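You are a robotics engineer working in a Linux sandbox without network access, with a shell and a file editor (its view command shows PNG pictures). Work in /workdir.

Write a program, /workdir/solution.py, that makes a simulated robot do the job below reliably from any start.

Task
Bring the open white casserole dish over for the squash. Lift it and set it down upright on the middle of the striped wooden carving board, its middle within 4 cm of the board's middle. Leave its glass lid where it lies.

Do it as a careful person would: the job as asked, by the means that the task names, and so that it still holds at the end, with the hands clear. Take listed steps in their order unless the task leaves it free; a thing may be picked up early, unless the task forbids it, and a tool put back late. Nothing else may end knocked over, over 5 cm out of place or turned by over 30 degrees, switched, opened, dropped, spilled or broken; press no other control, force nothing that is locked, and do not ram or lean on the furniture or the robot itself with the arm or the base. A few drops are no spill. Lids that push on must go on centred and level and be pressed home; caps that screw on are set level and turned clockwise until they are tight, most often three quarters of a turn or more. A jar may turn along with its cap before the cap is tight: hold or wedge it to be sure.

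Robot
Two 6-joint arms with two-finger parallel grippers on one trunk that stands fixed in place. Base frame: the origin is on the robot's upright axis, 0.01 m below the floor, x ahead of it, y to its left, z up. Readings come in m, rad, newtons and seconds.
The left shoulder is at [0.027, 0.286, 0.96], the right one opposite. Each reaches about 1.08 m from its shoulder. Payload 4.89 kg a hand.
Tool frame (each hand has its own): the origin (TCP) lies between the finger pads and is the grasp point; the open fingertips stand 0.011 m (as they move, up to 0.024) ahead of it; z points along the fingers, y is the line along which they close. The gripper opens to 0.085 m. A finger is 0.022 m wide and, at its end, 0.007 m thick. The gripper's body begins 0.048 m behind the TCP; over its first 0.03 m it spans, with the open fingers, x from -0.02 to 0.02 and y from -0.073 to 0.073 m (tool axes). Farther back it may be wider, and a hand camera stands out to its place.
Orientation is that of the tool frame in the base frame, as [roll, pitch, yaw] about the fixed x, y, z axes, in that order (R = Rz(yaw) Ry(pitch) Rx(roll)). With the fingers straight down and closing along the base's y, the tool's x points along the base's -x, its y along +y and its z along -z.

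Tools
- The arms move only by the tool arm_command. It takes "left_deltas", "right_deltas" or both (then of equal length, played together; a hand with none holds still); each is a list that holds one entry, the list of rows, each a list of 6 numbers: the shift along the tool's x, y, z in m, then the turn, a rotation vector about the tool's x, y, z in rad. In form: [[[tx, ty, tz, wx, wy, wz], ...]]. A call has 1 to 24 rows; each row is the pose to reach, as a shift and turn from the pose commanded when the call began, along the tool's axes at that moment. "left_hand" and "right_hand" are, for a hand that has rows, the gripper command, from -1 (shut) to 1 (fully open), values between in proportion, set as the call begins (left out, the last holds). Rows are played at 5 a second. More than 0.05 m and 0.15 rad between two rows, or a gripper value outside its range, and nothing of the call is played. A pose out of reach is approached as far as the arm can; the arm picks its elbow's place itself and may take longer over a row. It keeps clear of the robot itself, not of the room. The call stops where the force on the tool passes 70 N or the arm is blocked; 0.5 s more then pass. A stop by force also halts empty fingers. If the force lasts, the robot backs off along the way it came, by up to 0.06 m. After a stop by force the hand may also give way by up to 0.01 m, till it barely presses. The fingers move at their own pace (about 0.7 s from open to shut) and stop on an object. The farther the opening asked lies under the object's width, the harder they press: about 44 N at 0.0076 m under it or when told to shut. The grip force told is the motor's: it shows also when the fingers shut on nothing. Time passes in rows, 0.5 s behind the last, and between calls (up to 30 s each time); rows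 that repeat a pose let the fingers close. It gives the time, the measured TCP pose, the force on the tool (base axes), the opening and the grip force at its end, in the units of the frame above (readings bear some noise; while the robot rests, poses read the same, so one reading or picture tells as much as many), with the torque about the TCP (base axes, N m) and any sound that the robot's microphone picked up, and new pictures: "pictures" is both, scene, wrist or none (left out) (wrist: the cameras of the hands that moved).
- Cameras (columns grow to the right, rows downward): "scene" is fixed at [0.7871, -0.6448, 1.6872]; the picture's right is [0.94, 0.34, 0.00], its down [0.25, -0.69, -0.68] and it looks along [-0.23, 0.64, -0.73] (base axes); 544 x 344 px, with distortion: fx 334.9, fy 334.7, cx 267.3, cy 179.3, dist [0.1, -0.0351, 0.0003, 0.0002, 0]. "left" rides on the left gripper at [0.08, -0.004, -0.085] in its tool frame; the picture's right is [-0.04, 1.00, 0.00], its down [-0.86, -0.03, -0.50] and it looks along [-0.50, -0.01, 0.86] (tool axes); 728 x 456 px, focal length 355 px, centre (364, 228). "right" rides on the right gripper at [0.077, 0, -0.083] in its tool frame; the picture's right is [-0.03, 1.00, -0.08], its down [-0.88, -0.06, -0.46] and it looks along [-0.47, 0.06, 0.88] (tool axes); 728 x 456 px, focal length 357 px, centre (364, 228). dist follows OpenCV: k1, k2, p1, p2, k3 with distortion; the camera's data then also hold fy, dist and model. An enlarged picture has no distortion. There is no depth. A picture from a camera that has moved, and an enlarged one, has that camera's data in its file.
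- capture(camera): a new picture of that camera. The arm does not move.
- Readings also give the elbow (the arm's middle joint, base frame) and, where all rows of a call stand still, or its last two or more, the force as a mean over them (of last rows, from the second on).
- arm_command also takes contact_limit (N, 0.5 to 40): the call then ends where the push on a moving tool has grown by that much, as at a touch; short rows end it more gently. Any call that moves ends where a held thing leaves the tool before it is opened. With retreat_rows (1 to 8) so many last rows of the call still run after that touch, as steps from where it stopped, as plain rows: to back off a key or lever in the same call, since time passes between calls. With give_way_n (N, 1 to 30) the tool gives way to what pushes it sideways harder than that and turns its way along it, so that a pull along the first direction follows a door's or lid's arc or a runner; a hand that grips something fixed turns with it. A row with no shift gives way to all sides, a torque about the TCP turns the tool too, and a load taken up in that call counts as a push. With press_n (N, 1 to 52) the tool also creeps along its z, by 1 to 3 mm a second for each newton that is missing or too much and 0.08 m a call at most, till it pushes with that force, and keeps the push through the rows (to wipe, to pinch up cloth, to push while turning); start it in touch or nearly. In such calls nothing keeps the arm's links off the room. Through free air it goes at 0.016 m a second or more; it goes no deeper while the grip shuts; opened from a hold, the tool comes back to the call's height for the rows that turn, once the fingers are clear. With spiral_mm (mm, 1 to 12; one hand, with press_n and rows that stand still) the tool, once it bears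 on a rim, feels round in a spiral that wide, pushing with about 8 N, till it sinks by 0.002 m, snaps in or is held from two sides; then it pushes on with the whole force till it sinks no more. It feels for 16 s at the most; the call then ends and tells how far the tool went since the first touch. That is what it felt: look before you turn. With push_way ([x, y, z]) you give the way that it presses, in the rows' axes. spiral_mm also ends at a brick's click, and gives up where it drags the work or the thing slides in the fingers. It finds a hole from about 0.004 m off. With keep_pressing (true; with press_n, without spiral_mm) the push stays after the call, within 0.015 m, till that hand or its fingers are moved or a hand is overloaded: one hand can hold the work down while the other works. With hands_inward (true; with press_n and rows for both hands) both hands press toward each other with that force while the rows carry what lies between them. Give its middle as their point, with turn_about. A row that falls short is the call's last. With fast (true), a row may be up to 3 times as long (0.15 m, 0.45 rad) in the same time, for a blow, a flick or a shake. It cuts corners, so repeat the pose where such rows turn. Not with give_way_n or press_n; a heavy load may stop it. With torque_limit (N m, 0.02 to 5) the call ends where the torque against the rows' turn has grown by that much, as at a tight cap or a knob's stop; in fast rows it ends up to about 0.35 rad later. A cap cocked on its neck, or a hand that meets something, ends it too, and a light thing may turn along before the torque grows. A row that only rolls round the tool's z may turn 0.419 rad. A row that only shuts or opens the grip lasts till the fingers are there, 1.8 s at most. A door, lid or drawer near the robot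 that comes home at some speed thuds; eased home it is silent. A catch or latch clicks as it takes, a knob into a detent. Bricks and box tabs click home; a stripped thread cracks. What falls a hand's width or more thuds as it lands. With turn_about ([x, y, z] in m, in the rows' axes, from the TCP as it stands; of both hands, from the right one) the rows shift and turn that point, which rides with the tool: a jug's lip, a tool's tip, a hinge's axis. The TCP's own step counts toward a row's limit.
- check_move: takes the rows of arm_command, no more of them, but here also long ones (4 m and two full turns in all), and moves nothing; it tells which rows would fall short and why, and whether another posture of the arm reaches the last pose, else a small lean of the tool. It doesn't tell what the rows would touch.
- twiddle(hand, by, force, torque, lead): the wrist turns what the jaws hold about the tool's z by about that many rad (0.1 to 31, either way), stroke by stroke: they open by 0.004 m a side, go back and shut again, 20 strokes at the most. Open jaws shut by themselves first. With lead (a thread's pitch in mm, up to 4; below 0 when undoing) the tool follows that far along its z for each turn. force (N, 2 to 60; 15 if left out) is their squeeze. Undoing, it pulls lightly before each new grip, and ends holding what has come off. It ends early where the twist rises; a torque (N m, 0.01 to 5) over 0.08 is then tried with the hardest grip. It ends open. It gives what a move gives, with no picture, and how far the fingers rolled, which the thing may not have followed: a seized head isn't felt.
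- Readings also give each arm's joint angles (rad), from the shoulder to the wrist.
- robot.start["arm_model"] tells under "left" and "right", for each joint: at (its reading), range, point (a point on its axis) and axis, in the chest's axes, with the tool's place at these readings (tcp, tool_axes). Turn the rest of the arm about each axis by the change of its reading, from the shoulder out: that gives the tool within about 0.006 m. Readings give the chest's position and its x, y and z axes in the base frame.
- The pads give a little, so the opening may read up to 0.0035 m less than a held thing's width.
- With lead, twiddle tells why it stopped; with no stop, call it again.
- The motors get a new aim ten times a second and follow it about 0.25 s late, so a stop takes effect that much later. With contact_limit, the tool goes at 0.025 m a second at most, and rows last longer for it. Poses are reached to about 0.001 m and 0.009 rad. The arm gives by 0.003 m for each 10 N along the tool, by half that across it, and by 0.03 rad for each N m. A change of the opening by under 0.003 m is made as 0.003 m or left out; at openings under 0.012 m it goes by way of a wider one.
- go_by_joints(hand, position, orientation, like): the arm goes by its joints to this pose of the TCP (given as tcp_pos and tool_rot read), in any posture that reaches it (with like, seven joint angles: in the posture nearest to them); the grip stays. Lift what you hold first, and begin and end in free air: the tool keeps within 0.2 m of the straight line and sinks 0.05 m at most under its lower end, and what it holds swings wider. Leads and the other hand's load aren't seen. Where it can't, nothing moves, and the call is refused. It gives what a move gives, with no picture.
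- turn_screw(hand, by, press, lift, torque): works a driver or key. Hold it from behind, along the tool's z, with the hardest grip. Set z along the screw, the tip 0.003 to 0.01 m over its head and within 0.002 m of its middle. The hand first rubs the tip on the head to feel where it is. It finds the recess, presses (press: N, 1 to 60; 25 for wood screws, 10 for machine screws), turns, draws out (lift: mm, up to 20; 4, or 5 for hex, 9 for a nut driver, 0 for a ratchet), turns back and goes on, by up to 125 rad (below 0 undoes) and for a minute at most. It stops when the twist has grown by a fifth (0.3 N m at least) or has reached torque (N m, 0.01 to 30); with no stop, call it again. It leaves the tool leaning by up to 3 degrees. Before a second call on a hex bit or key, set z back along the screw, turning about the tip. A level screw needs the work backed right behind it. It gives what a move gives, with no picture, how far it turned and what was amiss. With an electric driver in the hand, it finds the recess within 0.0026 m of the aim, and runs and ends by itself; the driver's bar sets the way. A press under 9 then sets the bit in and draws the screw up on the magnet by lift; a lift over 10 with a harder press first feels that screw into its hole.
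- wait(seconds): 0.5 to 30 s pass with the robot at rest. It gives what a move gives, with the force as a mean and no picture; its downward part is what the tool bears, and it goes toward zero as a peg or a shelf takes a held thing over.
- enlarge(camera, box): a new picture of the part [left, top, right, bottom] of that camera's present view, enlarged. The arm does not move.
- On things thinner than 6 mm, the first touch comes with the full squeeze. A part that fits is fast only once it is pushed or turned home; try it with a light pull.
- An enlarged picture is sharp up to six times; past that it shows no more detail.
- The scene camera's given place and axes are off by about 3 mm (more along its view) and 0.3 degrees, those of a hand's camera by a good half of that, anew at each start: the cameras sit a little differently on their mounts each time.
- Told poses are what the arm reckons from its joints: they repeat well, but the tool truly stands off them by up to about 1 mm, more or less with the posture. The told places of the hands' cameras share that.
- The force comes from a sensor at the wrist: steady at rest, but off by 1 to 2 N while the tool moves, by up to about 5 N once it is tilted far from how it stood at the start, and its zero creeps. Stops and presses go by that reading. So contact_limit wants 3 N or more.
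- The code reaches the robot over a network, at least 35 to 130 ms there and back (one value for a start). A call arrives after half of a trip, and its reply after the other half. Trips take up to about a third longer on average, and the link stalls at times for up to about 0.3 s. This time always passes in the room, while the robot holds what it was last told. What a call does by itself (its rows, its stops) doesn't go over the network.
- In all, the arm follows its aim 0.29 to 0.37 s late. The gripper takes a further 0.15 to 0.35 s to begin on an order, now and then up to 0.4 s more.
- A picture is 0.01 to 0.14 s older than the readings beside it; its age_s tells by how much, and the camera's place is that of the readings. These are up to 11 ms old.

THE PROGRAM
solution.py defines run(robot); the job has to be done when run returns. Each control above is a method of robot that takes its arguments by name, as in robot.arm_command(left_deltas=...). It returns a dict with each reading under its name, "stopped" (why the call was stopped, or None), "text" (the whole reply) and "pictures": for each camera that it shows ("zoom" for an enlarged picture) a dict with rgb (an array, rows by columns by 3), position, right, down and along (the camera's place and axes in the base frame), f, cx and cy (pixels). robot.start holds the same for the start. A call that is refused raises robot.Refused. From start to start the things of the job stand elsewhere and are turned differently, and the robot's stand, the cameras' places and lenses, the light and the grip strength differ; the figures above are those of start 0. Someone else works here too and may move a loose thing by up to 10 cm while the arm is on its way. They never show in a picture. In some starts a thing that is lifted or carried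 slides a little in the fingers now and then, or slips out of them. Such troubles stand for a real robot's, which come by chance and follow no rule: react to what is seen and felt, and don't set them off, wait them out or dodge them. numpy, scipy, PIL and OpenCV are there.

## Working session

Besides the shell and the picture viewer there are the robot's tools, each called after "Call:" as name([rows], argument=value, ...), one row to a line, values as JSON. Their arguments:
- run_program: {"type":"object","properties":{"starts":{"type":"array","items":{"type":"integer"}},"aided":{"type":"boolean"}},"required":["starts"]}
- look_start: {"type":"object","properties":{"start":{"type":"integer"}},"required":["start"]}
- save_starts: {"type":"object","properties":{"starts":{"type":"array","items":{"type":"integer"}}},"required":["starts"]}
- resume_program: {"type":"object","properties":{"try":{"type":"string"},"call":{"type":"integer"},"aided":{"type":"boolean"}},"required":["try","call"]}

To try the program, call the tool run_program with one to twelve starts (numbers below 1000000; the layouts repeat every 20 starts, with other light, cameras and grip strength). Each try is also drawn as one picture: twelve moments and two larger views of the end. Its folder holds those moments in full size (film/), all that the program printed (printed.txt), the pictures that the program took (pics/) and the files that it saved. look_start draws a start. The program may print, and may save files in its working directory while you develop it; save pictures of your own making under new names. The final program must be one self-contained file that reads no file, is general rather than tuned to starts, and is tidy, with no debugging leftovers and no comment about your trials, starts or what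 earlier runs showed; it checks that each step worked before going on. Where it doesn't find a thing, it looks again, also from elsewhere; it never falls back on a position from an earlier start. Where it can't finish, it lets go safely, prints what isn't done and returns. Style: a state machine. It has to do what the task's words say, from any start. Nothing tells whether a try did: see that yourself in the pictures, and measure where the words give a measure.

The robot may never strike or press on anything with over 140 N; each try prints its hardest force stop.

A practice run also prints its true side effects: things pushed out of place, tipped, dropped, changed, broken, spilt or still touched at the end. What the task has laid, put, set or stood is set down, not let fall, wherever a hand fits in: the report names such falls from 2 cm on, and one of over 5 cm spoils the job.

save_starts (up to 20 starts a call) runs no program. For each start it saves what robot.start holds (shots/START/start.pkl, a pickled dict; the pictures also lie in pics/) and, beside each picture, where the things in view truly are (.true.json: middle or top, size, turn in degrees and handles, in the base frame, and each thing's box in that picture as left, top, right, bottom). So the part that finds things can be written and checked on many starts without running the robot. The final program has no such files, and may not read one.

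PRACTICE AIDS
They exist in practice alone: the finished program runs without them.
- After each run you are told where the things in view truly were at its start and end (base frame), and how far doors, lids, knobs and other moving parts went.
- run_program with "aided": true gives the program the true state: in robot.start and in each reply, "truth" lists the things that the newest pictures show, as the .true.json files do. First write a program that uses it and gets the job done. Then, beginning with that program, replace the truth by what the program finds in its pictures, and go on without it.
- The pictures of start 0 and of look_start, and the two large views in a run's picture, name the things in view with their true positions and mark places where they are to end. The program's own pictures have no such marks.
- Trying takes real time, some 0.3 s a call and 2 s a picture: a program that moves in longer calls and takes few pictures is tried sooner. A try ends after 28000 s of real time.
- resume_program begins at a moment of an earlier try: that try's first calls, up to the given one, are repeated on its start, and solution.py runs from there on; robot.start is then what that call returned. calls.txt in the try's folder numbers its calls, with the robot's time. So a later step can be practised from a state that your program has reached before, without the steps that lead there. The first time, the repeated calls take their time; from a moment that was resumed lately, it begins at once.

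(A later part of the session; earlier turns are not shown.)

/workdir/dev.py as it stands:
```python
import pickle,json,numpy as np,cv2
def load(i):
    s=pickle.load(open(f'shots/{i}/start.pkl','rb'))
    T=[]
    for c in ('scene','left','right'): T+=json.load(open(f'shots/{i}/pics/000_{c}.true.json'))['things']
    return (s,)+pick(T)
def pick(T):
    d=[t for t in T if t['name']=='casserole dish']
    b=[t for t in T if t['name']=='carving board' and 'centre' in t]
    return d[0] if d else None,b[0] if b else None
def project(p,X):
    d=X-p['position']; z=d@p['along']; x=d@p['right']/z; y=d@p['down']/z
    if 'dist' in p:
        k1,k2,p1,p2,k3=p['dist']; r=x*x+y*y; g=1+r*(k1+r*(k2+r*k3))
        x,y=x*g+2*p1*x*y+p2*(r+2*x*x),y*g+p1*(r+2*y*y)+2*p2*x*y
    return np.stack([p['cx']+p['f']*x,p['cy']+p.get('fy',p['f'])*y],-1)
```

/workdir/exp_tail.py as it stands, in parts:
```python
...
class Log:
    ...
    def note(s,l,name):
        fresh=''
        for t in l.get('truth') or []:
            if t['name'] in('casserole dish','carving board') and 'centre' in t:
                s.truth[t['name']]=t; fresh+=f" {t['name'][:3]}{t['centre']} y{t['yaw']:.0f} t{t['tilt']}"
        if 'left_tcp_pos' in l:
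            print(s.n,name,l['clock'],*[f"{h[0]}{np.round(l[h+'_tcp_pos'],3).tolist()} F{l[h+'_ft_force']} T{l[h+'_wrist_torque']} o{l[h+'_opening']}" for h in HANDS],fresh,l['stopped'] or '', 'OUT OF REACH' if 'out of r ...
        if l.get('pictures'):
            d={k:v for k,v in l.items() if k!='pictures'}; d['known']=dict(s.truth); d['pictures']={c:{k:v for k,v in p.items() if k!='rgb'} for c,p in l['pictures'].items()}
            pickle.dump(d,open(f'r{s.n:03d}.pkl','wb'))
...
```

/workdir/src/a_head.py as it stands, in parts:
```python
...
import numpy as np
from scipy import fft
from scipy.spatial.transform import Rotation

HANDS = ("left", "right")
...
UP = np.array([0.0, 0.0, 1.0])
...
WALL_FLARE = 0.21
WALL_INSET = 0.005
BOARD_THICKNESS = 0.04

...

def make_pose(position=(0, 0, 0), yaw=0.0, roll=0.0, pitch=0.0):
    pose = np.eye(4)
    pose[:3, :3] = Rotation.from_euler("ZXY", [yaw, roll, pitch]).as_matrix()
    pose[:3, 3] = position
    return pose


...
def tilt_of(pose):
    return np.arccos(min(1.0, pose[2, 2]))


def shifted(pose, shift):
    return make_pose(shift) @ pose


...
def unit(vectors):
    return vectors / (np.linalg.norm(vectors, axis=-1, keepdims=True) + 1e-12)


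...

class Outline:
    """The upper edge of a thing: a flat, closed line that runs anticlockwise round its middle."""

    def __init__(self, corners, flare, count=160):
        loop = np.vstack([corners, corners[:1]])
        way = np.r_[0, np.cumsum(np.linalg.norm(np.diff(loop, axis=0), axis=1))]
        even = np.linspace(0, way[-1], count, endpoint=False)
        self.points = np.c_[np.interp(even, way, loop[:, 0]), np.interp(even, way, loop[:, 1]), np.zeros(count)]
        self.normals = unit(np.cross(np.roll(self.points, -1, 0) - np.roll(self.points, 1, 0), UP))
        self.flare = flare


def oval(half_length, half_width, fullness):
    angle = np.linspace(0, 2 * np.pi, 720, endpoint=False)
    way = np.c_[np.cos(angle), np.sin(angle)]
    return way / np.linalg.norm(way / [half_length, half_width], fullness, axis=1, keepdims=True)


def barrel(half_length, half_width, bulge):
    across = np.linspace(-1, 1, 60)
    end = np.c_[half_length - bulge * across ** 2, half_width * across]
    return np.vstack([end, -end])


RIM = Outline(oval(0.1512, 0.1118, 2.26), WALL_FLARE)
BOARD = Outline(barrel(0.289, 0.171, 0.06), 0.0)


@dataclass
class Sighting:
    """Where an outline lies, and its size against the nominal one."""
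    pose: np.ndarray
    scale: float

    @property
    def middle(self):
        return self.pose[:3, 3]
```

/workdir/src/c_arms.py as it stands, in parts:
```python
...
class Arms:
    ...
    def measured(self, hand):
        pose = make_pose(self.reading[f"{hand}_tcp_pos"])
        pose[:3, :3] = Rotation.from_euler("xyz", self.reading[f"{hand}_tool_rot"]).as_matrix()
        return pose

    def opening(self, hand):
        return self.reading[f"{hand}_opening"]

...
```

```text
4 arm_ 12.8 l[0.579, -0.18, 0.984] F[0.2, -0.7, -0.6] T[0.17, 0.53, -0.25] o0.0112 r[0.546, -0.392, 0.984] F[-1.5, 0.8, 3.1] T[0.01, 0.72, 0.28] o0.0112  cas[0.562, -0.286, 0.953] y171 t0 car[0.675, 0.176, 0.931] y89 t0  
5 arm_ 15.3 l[0.58, -0.178, 1.049] F[-0.4, 7.2, -5.3] T[-0.38, -0.18, -0.2] o0.0108 r[0.545, -0.394, 1.049] F[-1.2, -7.0, -11.9] T[-0.37, 0.03, 0.02] o0.0104  cas[0.561, -0.291, 1.009] y170 t4 car[0.675, 0.176, 0.931] y89 t0  
6 wait 16.4 l[0.58, -0.178, 1.049] F[-0.3, 6.9, -5.9] T[-0.36, -0.13, -0.17] o0.0108 r[0.545, -0.394, 1.049] F[-1.2, -7.1, -11.6] T[-0.37, 0.01, 0.04] o0.0104  cas[0.561, -0.291, 1.009] y170 t4 car[0.675, 0.176, 0.931] y89 t0  
7 arm_ 21.7 l[0.693, 0.285, 1.047] F[0.0, 7.2, -8.4] T[-0.13, -0.15, -0.21] o0.0108 r[0.658, 0.067, 1.049] F[-1.1, -7.8, -7.4] T[0.18, -0.06, 0.07] o0.0104  cas[0.673, 0.173, 1.005] y170 t3 car[0.675, 0.176, 0.931] y89 t0  
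8 wait 22.8 l[0.693, 0.285, 1.047] F[-0.1, 7.2, -8.5] T[-0.11, -0.17, -0.24] o0.0108 r[0.658, 0.067, 1.049] F[-1.0, -7.6, -7.5] T[0.16, -0.04, 0.1] o0.0104  cas[0.673, 0.173, 1.005] y170 t3 car[0.675, 0.176, 0.931] y89 t0  
9 arm_ 24.4 l[0.693, 0.285, 1.04] F[-1.7, 3.2, -3.0] T[-0.21, -0.09, -0.25] o0.0108 r[0.658, 0.068, 1.042] F[0.0, -1.9, -8.3] T[0.02, -0.16, 0.04] o0.0104  cas[0.673, 0.173, 0.998] y170 t3 car[0.675, 0.176, 0.931] y89 t0 stopped in row 5 (left hand): the force on the tool changed by as much as was asked; the commanded pose now lies on the row's line, as far along as the tool got 
10 wait 25.5 l[0.693, 0.285, 1.04] F[-0.4, 5.8, -3.8] T[-0.39, -0.09, -0.18] o0.0108 r[0.658, 0.068, 1.042] F[-1.2, -6.5, -7.7] T[0.38, -0.24, 0.13] o0.0104  cas[0.673, 0.173, 0.998] y170 t3 car[0.675, 0.176, 0.931] y89 t0  
11 arm_ 27.0 l[0.692, 0.282, 1.04] F[-0.6, -0.2, -1.2] T[-0.01, -0.09, 0.04] o0.0404 r[0.658, 0.07, 1.042] F[-0.7, 0.3, -0.5] T[-0.04, -0.1, -0.01] o0.0396  cas[0.673, 0.172, 0.993] y170 t0 car[0.675, 0.176, 0.931] y89 t0  
12 arm_ 29.2 l[0.695, 0.3, 1.125] F[-0.5, -0.1, -1.8] T[-0.03, -0.08, 0.0] o0.0404 r[0.655, 0.052, 1.127] F[-0.2, 0.7, -0.7] T[-0.08, -0.03, 0.0] o0.0396  cas[0.673, 0.172, 0.993] y170 t0 car[0.675, 0.176, 0.931] y89 t0  
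13 arm_ 32.1 l[0.5, 0.295, 1.371] F[-0.9, -0.1, -0.5] T[0.05, -0.13, 0.0] o0.0852 r[0.48, -0.097, 1.34] F[-0.4, 0.3, 0.2] T[-0.03, -0.04, 0.02] o0.0852  cas[0.673, 0.172, 0.993] y170 t0

start 13: the program ran to its end; ended at 35 s after 13 calls; force stops 0; side effects: none; picture: runs/004_start13/film.png
truly, at the start (base frame, m): casserole dish middle [0.702, -0.195, 0.948], turned -173.0 degrees; carving board top [0.591, 0.273, 0.948], turned 97.0 degrees; carving board middle [0.592, 0.263, 0.928], turned 97.0 degrees; pepper jar cap middle [0.823, 0.432, 1.096], turned -28.0 degrees; pan cupboard second drawer middle [0.605, -0.053, 0.749], slid to 0.0 (shut 0.0, open 0.38); pepper jar middle [0.823, 0.432, 1.006], turned -28.0 degrees
truly, at the end (base frame, m): casserole dish middle [0.592, 0.264, 0.988], turned -172.0 degrees; carving board top [0.591, 0.273, 0.948], turned 97.0 degrees; pepper jar cap middle [0.823, 0.432, 1.096], turned -28.0 degrees; carving board middle [0.592, 0.263, 0.928], turned 97.0 degrees
truly, parts that move: pan cupboard second drawer slides from 0 (shut) to 380 (open) mm: 0 at the start, 0 to 0 on the way, 0 at the end; salt jar lid turns from 0 (shut) to 125 (open) degrees: -0 at the start, -0 to -0 on the way, -0 at the end; salt jar clasp turns from 0 (shut) to 100 (open) degrees: 0 at the start, 0 to 0 on the way, 0 at the end
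 -0.5] T[-0.04, -0.09, 0.02] o0.0405  cas[0.702, -0.195, 0.948] y-173 t0 car[0.592, 0.263, 0.928] y97 t0  
4 arm_ 12.7 l[0.69, -0.095, 0.976] F[0.5, -2.4, 0.4] T[0.01, 0.04, -0.02] o0.0109 r[0.714, -0.294, 0.976] F[-0.6, 2.5, 0.8] T[-0.1, 0.2, 0.07] o0.0104  cas[0.702, -0.195, 0.948] y-172 t0 car[0.592, 0.263, 0.928] y97 t0  
5 arm_ 15.3 l[0.69, -0.095, 1.038] F[-0.4, -3.4, -6.3] T[-0.04, -0.05, -0.02] o0.0109 r[0.714, -0.295, 1.038] F[-0.6, 3.7, -7.5] T[-0.12, -0.08, -0.09] o0.0104  cas[0.702, -0.195, 1.01] y-173 t0 car[0.592, 0.263, 0.928] y97 t0  
6 wait 16.4 l[0.69, -0.095, 1.038] F[-0.1, -3.4, -6.2] T[-0.02, 0.01, -0.01] o0.0109 r[0.714, -0.295, 1.038] F[-0.5, 3.7, -7.3] T[-0.13, -0.08, -0.07] o0.0104  cas[0.702, -0.195, 1.01] y-173 t0 car[0.592, 0.263, 0.928] y97 t0  
7 arm_ 21.9 l[0.579, 0.363, 1.039] F[0.0, -5.3, -6.2] T[0.08, -0.29, 0.08] o0.0109 r[0.604, 0.163, 1.04] F[-1.3, 4.0, -6.9] T[0.0, 0.11, -0.02] o0.0104  cas[0.592, 0.263, 1.011] y-172 t0 car[0.592, 0.263, 0.928] y97 t0  
8 wait 23.0 l[0.579, 0.364, 1.039] F[0.1, -6.3, -6.3] T[0.13, -0.24, 0.07] o0.0109 r[0.603, 0.164, 1.04] F[-1.2, 4.8, -6.8] T[0.01, 0.1, -0.04] o0.0104  cas[0.592, 0.263, 1.011] y-172 t0 car[0.592, 0.263, 0.928] y97 t0  
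9 arm_ 25.9 l[0.579, 0.364, 1.016] F[0.5, -3.7, -0.1] T[0.02, -0.03, 0.14] o0.0109 r[0.604, 0.164, 1.016] F[-1.6, 4.1, -6.7] T[0.01, -0.19, 0.06] o0.0104  cas[0.592, 0.263, 0.988] y-172 t0 car[0.592, 0.263, 0.928] y97 t0 stopped in row 11 (left hand): the force on the tool changed by as much as was asked; the commanded pose now lies on the row's line, as far along as the tool got 
10 wait 27.0 l[0.579, 0.364, 1.016] F[1.0, -3.4, -0.2] T[0.0, 0.06, 0.18] o0.0109 r[0.604, 0.164, 1.016] F[-1.7, 3.6, -6.4] T[0.11, -0.02, 0.02] o0.0104  cas[0.592, 0.263, 0.988] y-172 t0 car[0.592, 0.263, 0.928] y97 t0  
11 arm_ 29.5 l[0.58, 0.364, 1.016] F[-0.2, -0.5, 0.3] T[0.08, 0.01, 0.02] o0.0405 r[0.604, 0.164, 1.016] F[-1.0, 0.1, 0.2] T[0.01, -0.15, 0.0] o0.0405  cas[0.592, 0.264, 0.988] y-172 t0 car[0.592, 0.263, 0.928] y97 t0  
12 arm_ 31.7 l[0.578, 0.382, 1.102] F[-0.5, -0.4, 0.1] T[0.05, -0.06, 0.01] o0.0405 r[0.607, 0.144, 1.102] F[-0.1, -0.1, -0.7] T[0.03, -0.02, 0.01] o0.0405  cas[0.592, 0.264, 0.988] y-172 t0 car[0.592, 0.263, 0.928] y97 t0  
13 arm_ 35.1 l[0.501, 0.3, 1.37] F[0.2, 0.1, -0.9] T[-0.02, 0.06, -0.01] o0.0852 r[0.477, -0.102, 1.34] F[-0.8, 0.5, -0.8] T[-0.08, -0.09, 0.02] o0.0852  cas[0.592, 0.264, 0.988] y-172 t0 car[0.592, 0.263, 0.928] y97 t0
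```

```bash
cd /workdir; head -5 runs/004_start3/printed.txt | cut -c1-270; python3 -c "
import pickle,glob
for i in range(2,14):
    f=sorted(glob.glob(f'runs/004_start{i}/r*.pkl'))
    d=pickle.load(open(f[-3],'rb')); print(i,[x[-7:-4] for x in f],d['left_gripper_force'],d['right_gripper_force'],d['known']['casserole dish']['size'])
import cv2,numpy as np
r=lambda s,n:cv2.resize(cv2.imread(f'runs/004_start{s}/pics/{n}.png'),(485,304),interpolation=cv2.INTER_AREA)
cv2.imwrite('pics/a.png',np.vstack([np.hstack([r(s,f'{i:03d}_{c}') for c in ('right','left','scene')]) for s,i in ((11,2),(11,5),(11,13))]))
"
```

```text
0 start 0.0 l[0.533, 0.394, 1.219] F[0.0, 0.0, 0.0] T[0.0, 0.0, 0.0] o0.0852 r[0.45, -0.15, 1.214] F[0.0, 0.0, 0.0] T[0.0, 0.0, 0.0] o0.0852  cas[0.575, -0.139, 0.965] y-6 t0 car[0.575, 0.291, 0.943] y98 t0  
1 arm_ 2.3 l[0.5, 0.25, 1.37] F[-0.6, -0.4, 0.1] T[0.07, -0.08, -0.03] o0.0852 r[0.52, -0.2, 1.36] F[-0.2, -0.4, -0.3] T[0.04, -0.04, -0.03] o0.0852  cas[0.575, -0.139, 0.965] y-6 t0 car[0.575, 0.291, 0.943] y98 t0  
plan [array([-0.1 , -0.21, -0.  ]), array([-0.1 ,  0.21, -0.  ])] -0.0
2 arm_ 5.8 l[0.588, -0.017, 1.079] F[-0.7, 0.1, 0.6] T[0.01, -0.11, 0.03] o0.0404 r[0.562, -0.26, 1.079] F[0.2, 0.7, 0.9] T[-0.13, 0.01, 0.02] o0.04  cas[0.575, -0.139, 0.965] y-6 t0 car[0.575, 0.291, 0.943] y98 t0  
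3 arm_ 8.8 l[0.587, -0.027, 1.031] F[-0.3, 0.3, -0.4] T[-0.03, -0.06, 0.01] o0.0404 r[0.564, -0.25, 1.032] F[0.2, -0.4, 0.5] T[0.0, 0.0, 0.04] o0.04  cas[0.633, -0.162, 0.965] y-6 t0 car[0.575, 0.291, 0.943] y98 t0 stopped in row 12 (right hand): the force on the tool c
2 ['000', '001', '002', '005', '007', '012', '013'] 41.4 41.2 [0.298, 0.222, 0.082]
3 ['000', '001', '002', '005', '007', '013', '014'] 45.8 47.9 [0.3, 0.224, 0.082]
4 ['000', '001', '002', '003', '004', '007', '009', '014', '015'] 39.5 39.8 [0.295, 0.22, 0.081]
5 ['000', '001', '002', '005', '007', '012', '013'] 89.5 89.6 [0.313, 0.233, 0.086]
6 ['000', '001', '002', '005', '007', '012', '013'] 43.9 43.7 [0.313, 0.234, 0.086]
7 ['000', '001', '002', '005', '007', '012', '013'] 44.4 44.5 [0.277, 0.206, 0.076]
8 ['000', '001', '002', '005', '007', '012', '013'] 31.4 31.4 [0.293, 0.218, 0.08]
9 ['000', '001', '002', '005', '007', '012', '013'] 70.4 70.6 [0.294, 0.219, 0.081]
10 ['000', '001', '002', '005', '007', '012', '013'] 47.5 47.3 [0.297, 0.222, 0.081]
11 ['000', '001', '002', '005', '007', '012', '013'] 96.2 97.8 [0.308, 0.23, 0.084]
12 ['000', '001', '002', '005', '007', '012', '013'] 58.5 58.9 [0.31, 0.232, 0.085]
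13 ['000', '001', '002', '005', '007', '012', '013'] 22.9 23.3 [0.292, 0.218, 0.08][ WARN:0@0.034] global loadsave.cpp:275 findDecoder imread_('runs/004_start11/pics/005_right.png'): can't open/read file: check file path/integrity
Traceback (most recent call last):
  File "<string>", line 8, in <module>
    cv2.imwrite('pics/a.png',np.vstack([np.hstack([r(s,f'{i:03d}_{c}') for c in ('right','left','scene')]) for s,i in ((11,2),(11,5),(11,13))]))
                                                   ~^^^^^^^^^^^^^^^^^^
  File "<string>", line 7, in <lambda>
    r=lambda s,n:cv2.resize(cv2.imread(f'runs/004_start{s}/pics/{n}.png'),(485,304),interpolation=cv2.INTER_AREA)
                 ~~~~~~~~~~^^^^^^^^^^^^^^^^^^^^^^^^^^^^^^^^^^^^^^^^^^^^^^^^^^^^^^^^^^^^^^^^^^^^^^^^^^^^^^^^^^^^^^
cv2.error: OpenCV(4.12.0) /io/opencv/modules/imgproc/src/resize.cpp:4208: error: (-215:Assertion failed) !ssize.empty() in function 'resize'
```

View /workdir/pics/a.png

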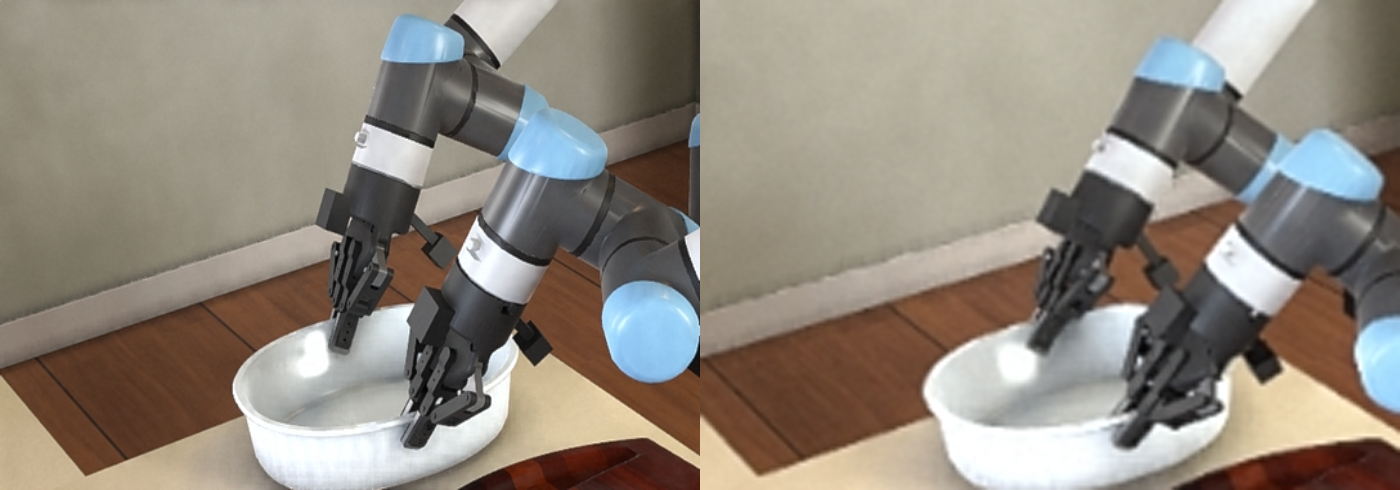

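```bash
cd /workdir; for i in 2 11 13; do ls runs/004_start$i/pics | tr '\n' ' '; echo; done; df -h . | tail -1; du -sh runs
```

```text
000_left.json 000_left.png 000_right.json 000_right.png 000_scene.json 000_scene.png 001_left.json 001_left.png 001_right.json 001_right.png 001_scene.json 001_scene.png 002_left.json 002_left.png 002_right.json 002_right.png 002_scene.json 002_scene.png 006_left.json 006_left.png 006_right.json 006_right.png 006_scene.json 006_scene.png 008_left.json 008_left.png 008_right.json 008_right.png 008_scene.json 008_scene.png 014_left.json 014_left.png 014_right.json 014_right.png 014_scene.json 014_scene.png 015_left.json 015_left.png 015_right.json 015_right.png 015_scene.json 015_scene.png 
000_left.json 000_left.png 000_right.json 000_right.png 000_scene.json 000_scene.png 001_left.json 001_left.png 001_right.json 001_right.png 001_scene.json 001_scene.png 002_left.json 002_left.png 002_right.json 002_right.png 002_scene.json 002_scene.png 006_left.json 006_left.png 006_right.json 006_right.png 006_scene.json 006_scene.png 008_left.json 008_left.png 008_right.json 008_right.png 008_scene.json 008_scene.png 014_left.json 014_left.png 014_right.json 014_right.png 014_scene.json 014_scene.png 015_left.json 015_left.png 015_right.json 015_right.png 015_scene.json 015_scene.png 
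000_left.json 000_left.png 000_right.json 000_right.png 000_scene.json 000_scene.png 001_left.json 001_left.png 001_right.json 001_right.png 001_scene.json 001_scene.png 002_left.json 002_left.png 002_right.json 002_right.png 002_scene.json 002_scene.png 006_left.json 006_left.png 006_right.json 006_right.png 006_scene.json 006_scene.png 008_left.json 008_left.png 008_right.json 008_right.png 008_scene.json 008_scene.png 014_left.json 014_left.png 014_right.json 014_right.png 014_scene.json 014_scene.png 015_left.json 015_left.png 015_right.json 015_right.png 015_scene.json 015_scene.png 
/dev/vda        252G  1.7G   80G   2% /
213M	runs
```

```bash
cd /workdir; python3 - <<'EOF'
s=open('src/a_head.py').read()
s=s.replace("from scipy import fft\n","")
a=s.index("class Outline"); 
s=s[:a]+'''class Outline:
    """The upper edge of a thing: a flat, closed line that runs anticlockwise round its middle.

    flare is the outward lean of the wall below it. contrast rates, from 0 to 1, how well
    a colour just inside and one just outside suit this edge.
    """

    def __init__(self, corners, flare, contrast, count=160):
        loop = np.vstack([corners, corners[:1]])
        way = np.r_[0, np.cumsum(np.linalg.norm(np.diff(loop, axis=0), axis=1))]
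        even = np.linspace(0, way[-1], count, endpoint=False)
        self.points = np.c_[np.interp(even, way, loop[:, 0]), np.interp(even, way, loop[:, 1]), np.zeros(count)]
        self.normals = unit(np.cross(np.roll(self.points, -1, 0) - np.roll(self.points, 1, 0), UP))
        self.wall_normals = np.cos(flare) * self.normals - np.sin(flare) * UP
        self.contrast = contrast


def oval(half_length, half_width, fullness):
    angle = np.linspace(0, 2 * np.pi, 720, endpoint=False)
    way = np.c_[np.cos(angle), np.sin(angle)]
    return way / np.linalg.norm(way / [half_length, half_width], fullness, axis=1, keepdims=True)


def barrel(half_length, half_width, bulge):
    across = np.linspace(-1, 1, 60)
    end = np.c_[half_length - bulge * across ** 2, half_width * across]
    return np.vstack([end, -end])


def ramp(value, low, high):
    return np.clip((value - low) / (high - low), 0, 1)


def paleness(colour):
    red, green, blue = np.moveaxis(colour, -1, 0)
    low, high = np.minimum(np.minimum(red, green), blue), np.maximum(np.maximum(red, green), blue)
    return ramp(low, 40, 75) * ramp(low / (high + 1), 0.4, 0.6)


def china_contrast(inside, outside):
    """Pale inside, and different outside; a change of tint counts more than one of brightness."""
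    red, green, blue = np.moveaxis(inside - outside, -1, 0)
    change = np.sqrt(((red + green + blue) / 3) ** 2 + 4 * (red - blue) ** 2 + 4 * (red - green) ** 2)
    return paleness(inside) * change / (change + 15)


def wood_contrast(inside, outside):
    """Dark or strongly coloured inside, and pale outside."""
    change = np.maximum(outside[..., 2] - inside[..., 2], 0)
    return (1 - paleness(inside)) * change / (change + 40)


RIM = Outline(oval(0.1512, 0.1118, 2.26), WALL_FLARE, china_contrast)
BOARD = Outline(barrel(0.289, 0.171, 0.06), 0.0, wood_contrast)


@dataclass
class Sighting:
    """Where an outline lies, its size against the nominal one, and how well the pictures agree.

    support is the share of its visible points that lie on an edge; evidence is the length
    that does so, in whole outlines, summed over the cameras.
    """
    pose: np.ndarray
    scale: float
    support: float = 0.0
    evidence: float = 0.0

    @property
    def middle(self):
        return self.pose[:3, 3]

    def place(self, points):
        return self.middle + self.scale * points @ self.pose[:3, :3].T

'''
open('src/a_head.py','w').write(s)
EOF
cat > src/b_vision.py <<'EOF'

# ---------------------------------------------------------------- seeing

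def tool_pose(reading, hand):
    pose = make_pose(reading[f"{hand}_tcp_pos"])
    pose[:3, :3] = Rotation.from_euler("xyz", reading[f"{hand}_tool_rot"]).as_matrix()
    return pose


def robot_balls(reading):
    """Balls (x, y, z, radius) that cover the fingers, hands and forearms."""
    balls = []
    for hand in HANDS:
        pose = tool_pose(reading, hand)
        finger = reading[f"{hand}_opening"] / 2 + 0.005

        def ball(y, z, radius):
            return np.r_[pose[:3] @ [0, y, z, 1], radius]

        for side in (-1, 1):
            balls.append(np.linspace(ball(side * finger, 0.012, 0.013), ball(side * finger, -0.02, 0.014), 4))
            balls.append(np.linspace(ball(side * (finger + 0.008), -0.03, 0.017), ball(side * 0.05, -0.075, 0.022), 5))
        balls.append(np.linspace(ball(0, -0.1, 0.04), ball(0, -0.26, 0.05), 6))
        balls.append(np.linspace(ball(0, -0.26, 0.06), [*reading[f"{hand}_elbow"], 0.08], 12))
    return np.vstack(balls)


class View:
    """One picture with its camera."""

    def __init__(self, name, picture, balls):
        self.image = cv2.GaussianBlur(picture["rgb"].astype(np.float32), (0, 0), 0.7)
        self.position = np.array(picture["position"])
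        self.axes = np.array([picture["right"], picture["down"], picture["along"]])
        self.focal = np.array([picture["f"], picture.get("fy", picture["f"])])
        self.centre = np.array([picture["cx"], picture["cy"]]) - 0.5
        self.distortion = picture.get("dist", np.zeros(5))
        self.slack = 0.006 if name == "scene" else 0.002
        self.balls = balls

    def project(self, points):
        local = (points - self.position) @ self.axes.T
        x, y = np.moveaxis(local[..., :2] / np.maximum(local[..., 2:], 1e-3), -1, 0)
        k1, k2, p1, p2, k3 = self.distortion
        r2 = np.minimum(x * x + y * y, 1.2)
        radial = 1 + r2 * (k1 + r2 * (k2 + r2 * k3))
        bent = np.stack([x * radial + 2 * p1 * x * y + p2 * (r2 + 2 * x * x),
                         y * radial + 2 * p2 * x * y + p1 * (r2 + 2 * y * y)], -1)
        return self.centre + self.focal * bent

    def in_frame(self, pixels):
        return np.all((pixels > 4) & (pixels < np.array(self.image.shape[1::-1]) - 5), axis=-1)

    def unhidden(self, points):
        rays = points - self.position
        centres = self.balls[:, :3] - self.position
        along = np.clip(unit(rays) @ centres.T, 0, np.linalg.norm(rays, axis=1, keepdims=True))
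        miss = np.linalg.norm(along[..., None] * unit(rays)[:, None] - centres, axis=-1)
        return np.all(miss > self.balls[:, 3], axis=1)

    def sample(self, pixels, blur=0.0):
        image = cv2.GaussianBlur(self.image, (0, 0), blur) if blur else self.image
        return cv2.remap(image, pixels.astype(np.float32), None, cv2.INTER_LINEAR, borderMode=cv2.BORDER_REPLICATE)


def views_of(reading):
    balls = robot_balls(reading)
    return [View(name, picture, balls) for name, picture in reading["pictures"].items()]


def edge_maps(outline, views, grid, directions):
    """For each outward direction, how well each cell of a level grid suits the outline's edge."""
    maps = np.zeros((directions, *grid.shape[:2]), np.float32)
    for view in views:
        pixels = view.project(grid)
        flat = view.sample(pixels, blur=1.0)
        usable = cv2.erode(view.in_frame(pixels).astype(np.uint8), np.ones((5, 5), np.uint8))
        moved = [cv2.warpAffine(flat, np.array([[1, 0, -1.3 * np.sin(a)], [0, 1, -1.3 * np.cos(a)]]),
                                flat.shape[1::-1], borderMode=cv2.BORDER_REPLICATE)
                 for a in 2 * np.pi * np.arange(directions) / directions]
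        for k in range(directions):
            maps[k] += usable * outline.contrast(moved[k - directions // 2], moved[k])
    return maps - 0.25 * (np.roll(maps, directions // 4, 0) + np.roll(maps, -directions // 4, 0))


def search(outline, views, heights, scales, yaw_step, wanted=4):
    """Slide the level outline over the work area, and return its best few distinct places."""
    cell, border, directions = 0.006, 52, 16
    x, y = np.meshgrid(*(np.arange(low, high, cell) for low, high in WORK_AREA), indexing="ij")
    found = []
    for height in heights:
        maps = edge_maps(outline, views, np.stack([x, y, np.full_like(x, height)], -1), directions)
        maps = np.pad(maps, ((0, 0), (border, border), (border, border)))
        for scale, yaw in product(scales, np.arange(0, np.pi, yaw_step)):
            turn = make_pose(yaw=yaw)[:2, :3]
            cells = np.rint(scale * outline.points[::4] @ turn.T / cell).astype(int) + border
            normals = outline.normals[::4] @ turn.T
            ways = np.rint(np.arctan2(normals[:, 1], normals[:, 0]) * directions / (2 * np.pi)).astype(int)
            score = sum(maps[k, i:i + x.shape[0], j:j + x.shape[1]] for k, (i, j) in zip(ways, cells))
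            peak = score.argmax()
            found.append((score.flat[peak], Sighting(make_pose((x.flat[peak], y.flat[peak], height), yaw), scale)))
    places = []
    for _, guess in sorted(found, key=lambda entry: -entry[0]):
        if all(np.linalg.norm(guess.middle - other.middle) > 0.025 for other in places):
            places.append(guess)
    return places[:wanted]


def match_edges(outline, sighting, view, spread):
    """Look for the edge near each point where the outline stands against the background.

    Returns these points, the direction in which each should move and how far (m),
    the size of one sample there (m) and the edge's strength.
    """
    axes = sighting.pose[:3, :3]
    points = sighting.place(outline.points)
    rays = unit(points - view.position)
    clear = np.sum(rays * (outline.wall_normals @ axes.T), axis=1) > -0.05
    keep = clear & view.in_frame(view.project(points)) & view.unhidden(points)
    if not keep.any():
        return None
    points, rays = points[keep], rays[keep]
    tangents = np.cross(UP, outline.normals[keep]) @ axes.T
    ways = unit(np.cross(rays, tangents))
    size = np.maximum((points - view.position) @ view.axes[2] / view.focal[0], 0.0006)
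    steps = np.arange(-24, 25)
    across = points[:, None] + (size[:, None] * steps)[..., None] * ways[:, None]
    colours = np.mean([view.sample(view.project(across + (k * size[:, None] * tangents)[:, None]))
                       for k in (-2, -1, 0, 1, 2)], axis=0)
    pairs = (colours[:, 1:] + colours[:, :-1]) / 2
    strength = outline.contrast(pairs[:, :-3], pairs[:, 3:])
    slope = np.linalg.norm(colours[:, 2:] - colours[:, :-2], axis=-1)
    strength *= (slope[:, 1:-1] >= slope[:, :-2]) & (slope[:, 1:-1] >= slope[:, 2:])
    offsets = size[:, None] * steps[2:-2]
    nearness = np.exp(-0.5 * (offsets / np.maximum(spread, 2 * size)[:, None]) ** 2)
    best = np.arange(len(points)), np.argmax(strength ** 2 * nearness, axis=1)
    return points, ways, offsets[best], size, strength[best]


def fit(outline, views, guess, scale_play, tilt_play=0.001):
    """Pull a guessed outline onto the edges. Each camera may be off by its slack."""
    sighting = Sighting(guess.pose.copy(), guess.scale)
    camera_errors = np.zeros((len(views), 3))
    play = np.r_[0.03, 0.03, 0.03, tilt_play, tilt_play, 0.3, scale_play, np.repeat([v.slack for v in views], 3)]
    for spread in (0.014, 0.012, 0.01, 0.008, 0.006, 0.005, 0.004, 0.003, 0.003, 0.002, 0.002):
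        strayed = np.r_[np.zeros(3), np.cross(UP, sighting.pose[:3, 2]), sighting.scale - guess.scale,
                        camera_errors.ravel()]
        stiffness, pull = np.diag(play ** -2.0), -strayed / play ** 2
        seen = agreed = 0
        for k, view in enumerate(views):
            apparent = Sighting(shifted(sighting.pose, camera_errors[k]), sighting.scale)
            match = match_edges(outline, apparent, view, spread)
            if match is None:
                continue
            points, ways, offsets, size, strength = match
            arms = points - apparent.middle
            rows = np.zeros((len(points), len(play)))
            rows[:, :7] = np.c_[ways, np.cross(arms, ways), np.sum(arms * ways, axis=1)]
            rows[:, 7 + 3 * k:10 + 3 * k] = ways
            scatter = np.hypot(size, spread / 3)
            weights = (strength / (2 * scatter) / (1 + (offsets / (2 * scatter)) ** 2)) ** 2
            stiffness += rows.T * weights @ rows
            pull += rows.T * weights @ offsets
            seen += len(points)
            agreed += np.sum((np.abs(offsets) < 1.1 * size + 0.0006) & (strength > 0.35))
        change = np.linalg.solve(stiffness, pull)
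        sighting.pose[:3, 3] += change[:3]
        sighting.pose[:3, :3] = Rotation.from_rotvec(change[3:6]).as_matrix() @ sighting.pose[:3, :3]
        sighting.scale *= 1 + change[6]
        camera_errors += change[7:].reshape(-1, 3)
        sighting.support, sighting.evidence = agreed / max(seen, 1), agreed / len(outline.points)
    return sighting

EOF
sed -i 's/^BOARD_THICKNESS = 0.04/BOARD_THICKNESS = 0.04\n\n# Where things are looked for: the x and y ranges of the work area, and heights for a worktop (m).\nWORK_AREA = ((0.25, 1.15), (-0.65, 0.85))\nWORK_HEIGHTS = np.arange(0.88, 1.04, 0.025)/' src/a_head.py
cat >> dev.py <<'EOF'
import glob,os
def frames(run):
    fs=sorted(glob.glob(f'{run}/r[0-9]*.pkl')); ids=sorted({os.path.basename(p)[:3] for p in glob.glob(f'{run}/pics/*.png')})
    out=[]
    for k,f in enumerate(fs):
        d=pickle.load(open(f,'rb'))
        for c,p in d['pictures'].items():
            if 'png' in p: p['rgb']=cv2.imdecode(p.pop('png'),1)
            else: p['rgb']=cv2.imread(f'{run}/pics/{ids[k]}_{c}.png')[...,::-1]
        d['name']=f; out.append(d)
    return out
def err(s,t,L):
    e=(s.middle-[*t['centre'][:2],t['centre'][2]+t['size'][2]/2])*1e3
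    y=(np.degrees(np.arctan2(s.pose[1,0],s.pose[0,0]))-t['yaw']+90)%180-90
    return np.r_[e,y,(s.scale/(t['size'][0]/L)-1)*100,s.support,s.evidence]
def fmt(e): return '%5.1f %5.1f %5.1f y%5.1f s%5.1f %.2f %.2f'%tuple(e)
def draw(reading,items,S,size=(485,304)):
    o=[]
    for c in ('right','left','scene'):
        v=S.View(c,reading['pictures'][c],S.robot_balls(reading)); im=np.ascontiguousarray(reading['pictures'][c]['rgb'][...,::-1])
        for ol,s in items:
            for u in v.project(s.place(ol.points)).clip(-9999,9999): cv2.circle(im,tuple(int(round(a)) for a in u),1,(255,0,0),-1)
            m=S.match_edges(ol,s,v,0.004)
            if m is not None:
                for u,k in zip(v.project(m[0]),m[4]): cv2.circle(im,tuple(int(round(a)) for a in u),2,(0,255,0) if k>.35 else (0,0,255),-1)
        o.append(cv2.resize(im,size,interpolation=cv2.INTER_AREA))
    return np.hstack(o)
EOF
cat src/a_head.py src/b_vision.py > lib.py
cat > t.py <<'EOF'
from dev import *
import lib as S, time
for i in range(2,14):
  F=frames(f'runs/004_start{i}')
  for r in (F[1],F[-1]):
    t0=time.time(); V=S.views_of(r); d,b=r['known']['casserole dish'],r['known']['carving board']
    B=[S.fit(S.BOARD,V,g,0.02) for g in S.search(S.BOARD,V,S.WORK_HEIGHTS,[1],np.radians(4))]
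    bb=max(B,key=lambda s:s.evidence); t1=time.time()
    D=[S.fit(S.RIM,V,g,0.05) for g in S.search(S.RIM,V,bb.middle[2]+np.array([.04,.06,.08]),[.88,.93,.98,1.03,1.08],np.radians(10))]
    dd=max(D,key=lambda s:s.evidence)
    wrong=lambda L,t,l:max([0]+[s.support for s in L if np.linalg.norm(err(s,t,l)[:3])>15])
    print(i,'B',fmt(err(bb,b,.588)),'w%.2f'%wrong(B,b,.588),'| D',fmt(err(dd,d,.3)),'w%.2f'%wrong(D,d,.3),'%.1f %.1f'%(t1-t0,time.time()-t1))
EOF
python3 t.py
```

```text
2 B  -0.3   0.1  -2.7 y  0.2 s  0.7 0.98 1.41 w0.00 | D   0.4   0.4  -0.8 y  0.3 s  0.0 1.00 1.78 w0.39 0.6 0.5
2 B  -0.5   0.1  -2.2 y  0.4 s  0.8 0.85 1.35 w0.00 | D  -0.3  -0.4   0.2 y  0.5 s  0.4 1.00 1.71 w0.54 0.6 0.5
3 B  -0.0  -1.1  -7.1 y -0.4 s  0.9 0.87 1.55 w0.00 | D  -0.3   0.8  -3.9 y -0.1 s  0.5 0.99 1.89 w0.60 0.6 0.5
3 B   0.9  -0.5  -5.4 y -0.4 s  0.5 0.86 1.43 w0.00 | D  -0.1  -0.3  -5.7 y  0.2 s  1.0 0.98 1.57 w0.54 0.6 0.5
4 B   1.0  -0.4  -2.0 y -0.1 s  0.5 0.95 1.12 w0.00 | D   0.1  -1.0  -2.4 y  0.1 s  0.5 1.00 1.70 w0.48 0.6 0.5
4 B   0.8  -0.3  -2.5 y -0.0 s  0.6 0.76 1.03 w0.00 | D  -0.2   0.5   0.3 y -0.1 s -0.1 0.99 1.49 w0.57 0.6 0.4
5 B  -2.5  -0.6  -2.3 y  0.1 s -0.0 0.87 1.25 w0.00 | D  -1.1  -0.3  -3.4 y -0.0 s -0.0 1.00 1.62 w0.56 0.6 0.4
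5 B  -2.7  -0.0  -2.1 y  0.2 s -0.1 0.68 1.02 w0.37 | D  -2.1  -0.1  -3.3 y  0.2 s -0.4 1.00 1.58 w0.45 0.6 0.5
6 B  -1.4   0.9  -0.8 y -0.3 s  0.4 0.89 1.27 w0.00 | D   0.3  -0.8  -4.6 y  0.2 s  0.4 1.00 1.89 w0.68 0.6 0.5
6 B  -0.1   0.0  -3.0 y -0.2 s  1.0 0.74 1.07 w0.00 | D  -0.0   0.8  -1.8 y  0.3 s  0.7 1.00 1.60 w0.57 0.6 0.4
7 B  -3.2  -1.3  -1.7 y  0.0 s  0.1 0.86 1.36 w0.00 | D  -0.6  -3.5  -3.5 y -0.5 s  0.4 0.97 1.91 w0.49 0.6 0.5
7 B  -1.1  -2.9  -6.0 y  0.1 s  1.1 0.74 1.13 w0.00 | D  -0.5  -2.5  -7.0 y  0.3 s  1.0 1.00 1.69 w0.50 0.6 0.5
8 B  -1.6   0.4   1.9 y -0.1 s -0.4 0.79 1.50 w0.00 | D  -1.0  -0.8   1.5 y -0.8 s -0.3 1.00 1.53 w0.75 0.6 0.4
8 B   0.3  -1.1  -4.5 y  0.0 s  0.9 0.65 1.23 w0.00 | D  -0.8  -0.2   0.3 y -0.7 s  0.1 1.00 1.63 w0.61 0.6 0.5
9 B  -0.8  -2.7   0.8 y  0.4 s -0.3 0.68 0.93 w0.26 | D  -0.1  -2.8  -0.9 y -0.0 s -0.1 0.98 1.83 w0.41 0.6 0.5
9 B   2.0  -2.7  -5.8 y  0.1 s  1.0 0.48 0.70 w0.27 | D   0.1  -0.7  -0.5 y -0.0 s -0.1 0.98 1.51 w0.82 0.6 0.4
10 B  -0.7  -0.6  -3.4 y  0.3 s  0.6 0.94 1.12 w0.00 | D  -2.2   0.1  -0.4 y -0.1 s  0.9 0.99 1.76 w0.49 0.5 0.5
10 B  -0.4  -1.3  -5.4 y  0.4 s  1.0 0.78 0.99 w0.00 | D  -3.5   0.0   3.3 y -0.1 s -0.5 0.99 1.89 w0.56 0.5 0.5
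11 B  -0.6   1.7  -6.5 y -0.1 s  0.6 0.93 1.13 w0.00 | D  -0.6   1.8  -3.8 y  0.2 s  0.5 0.99 2.09 w0.51 0.5 0.5
11 B   0.3   1.8  -5.2 y  0.3 s  0.7 0.71 0.94 w0.00 | D  -2.8   2.0  -0.1 y  0.0 s -0.3 0.99 1.86 w0.37 0.5 0.5
12 B   0.4   0.5  -5.2 y -0.5 s  1.0 0.80 1.04 w0.00 | D  -1.7  -0.5  -3.2 y -0.6 s  0.6 1.00 1.62 w0.60 0.5 0.4
12 B   0.9   0.5  -5.9 y -0.7 s  1.1 0.71 0.99 w0.00 | D  -0.0   0.1  -2.4 y -0.3 s  0.8 1.00 1.88 w0.62 0.6 0.5
13 B  -0.2  -3.4  -4.4 y -0.2 s  0.9 0.91 1.52 w0.00 | D  -1.6  -0.7   1.0 y  0.4 s  0.3 0.99 1.57 w0.52 0.6 0.4
13 B  -0.7  -2.6  -1.8 y -0.2 s  0.3 0.70 1.14 w0.00 | D  -1.7  -1.9   0.8 y -0.8 s -0.1 0.99 1.74 w0.48 0.6 0.5
```

```bash
cd /workdir; cat > t.py <<'EOF'
from dev import *
import lib as S, time
rng=np.random.default_rng(0)
def true(t,L): return S.Sighting(S.make_pose([*t['centre'][:2],t['centre'][2]+t['size'][2]/2],np.radians(t['yaw'])),t['size'][0]/L)
ims=[]
for i in range(2,14):
  F=frames(f'runs/004_start{i}')
  o=[]
  for r,tp in ((F[-5],.001),(F[-4],.1)):
    V=S.views_of(r); d,b=r['known']['casserole dish'],r['known']['carving board']
    g=true(d,.3); g.pose[:3,3]+=rng.normal(0,.003,3)
    dd=S.fit(S.RIM,V,g,0.01,tp); o.append(fmt(err(dd,d,.3))+(' t%.1f/%d'%(np.degrees(S.tilt_of(dd.pose)),d['tilt']) if tp>.01 else ''))
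    if i==11: ims.append(draw(r,[(S.RIM,dd)],S))
  r=F[-3];bb=S.fit(S.BOARD,S.views_of(r),true(b,.588),.002)
  print(i,*o,fmt(err(bb,b,.588)),sep=' | ')
  if i in(9,8):
    r=F[-1];bb=S.fit(S.BOARD,S.views_of(r),true(b,.588),.02); ims.append(draw(r,[(S.BOARD,bb)],S))
cv2.imwrite('pics/a.png',np.vstack(ims))
EOF
python3 t.py
```

```text
2 |  -2.9   1.1   1.1 y  0.4 s  0.5 0.91 1.25 |  -4.8   1.8  -2.4 y  2.7 s  0.3 0.88 0.40 t0.9/0 |  -1.6   2.8  -0.1 y  0.2 s  0.0 0.57 0.46
3 |  -2.6   0.1  -1.9 y  0.5 s  0.7 0.98 1.47 |   0.4  -0.9  -2.5 y  1.4 s  0.8 0.96 1.44 t0.6/0 |   0.4  -1.8  -2.8 y -0.5 s  0.0 0.56 0.62
4 |  -2.5  -1.2   0.2 y -0.2 s  0.7 0.97 1.04 |  -4.9  -2.1  -6.0 y  0.5 s  0.0 0.99 0.49 t0.5/0 |  -2.5   0.0   1.3 y  0.2 s -0.0 0.60 0.39
5 |  -3.0   1.5  -1.7 y  0.7 s  0.4 0.97 1.24 |  -2.2   0.7   2.4 y -4.8 s  0.1 0.98 0.54 t2.6/0 |  -2.8  -1.1   0.9 y  0.9 s  0.0 0.53 0.42
6 |  -3.6  -0.4  -0.2 y  0.1 s  0.8 0.97 1.29 |  -4.9   1.0  -7.3 y  2.8 s  0.2 0.99 0.48 t2.8/0 |  -1.5   1.8   0.3 y -0.3 s  0.0 0.55 0.38
7 |  -1.3  -2.9  -2.9 y -0.5 s  1.2 0.99 1.67 |   2.0  -1.3   2.2 y  2.9 s  0.1 0.94 0.32 t2.9/0 |  -4.9  -1.2   1.5 y  0.2 s  0.0 0.51 0.34
8 |  -2.0  -0.3   0.5 y -0.3 s  0.9 0.98 1.21 |  -0.6  -2.9   4.3 y  3.7 s  0.0 0.98 0.33 t0.2/0 |  -3.9  10.5   2.3 y  0.9 s -0.0 0.29 0.23
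9 |  -0.2  -0.6  -1.6 y -0.0 s  0.4 0.95 1.37 |   4.1  -1.0   3.0 y -6.0 s -0.2 0.98 0.53 t1.7/0 |   2.1   0.2  -1.6 y  0.4 s  0.0 0.24 0.26
10 |  -1.4   1.1   1.4 y -1.3 s  0.0 0.76 1.11 |  -5.5  -0.4  -5.0 y -3.0 s  0.4 0.93 0.42 t1.1/0 |  -5.1   3.7   0.5 y  0.2 s  0.0 0.53 0.37
11 |  -3.2   0.9  -1.3 y  1.4 s  0.8 0.97 1.68 |  -0.9  -3.1   4.2 y -4.2 s  0.5 1.00 0.76 t2.2/4 |   0.8  -2.1  -2.2 y  0.8 s  0.0 0.52 0.36
12 |  -3.1  -0.4  -0.7 y -0.4 s  0.8 0.97 1.32 |  -2.9   2.7   0.2 y -0.5 s  0.7 0.97 0.47 t3.7/4 |   0.6  -4.2   2.8 y  1.0 s  0.0 0.43 0.32
13 |  -3.8  -1.8   1.1 y  0.8 s  0.5 0.98 1.24 |  -2.8  -3.0  11.3 y-11.1 s  0.9 0.80 0.38 t8.2/0 |   1.8   4.4   4.0 y -0.3 s  0.0 0.71 0.36
```

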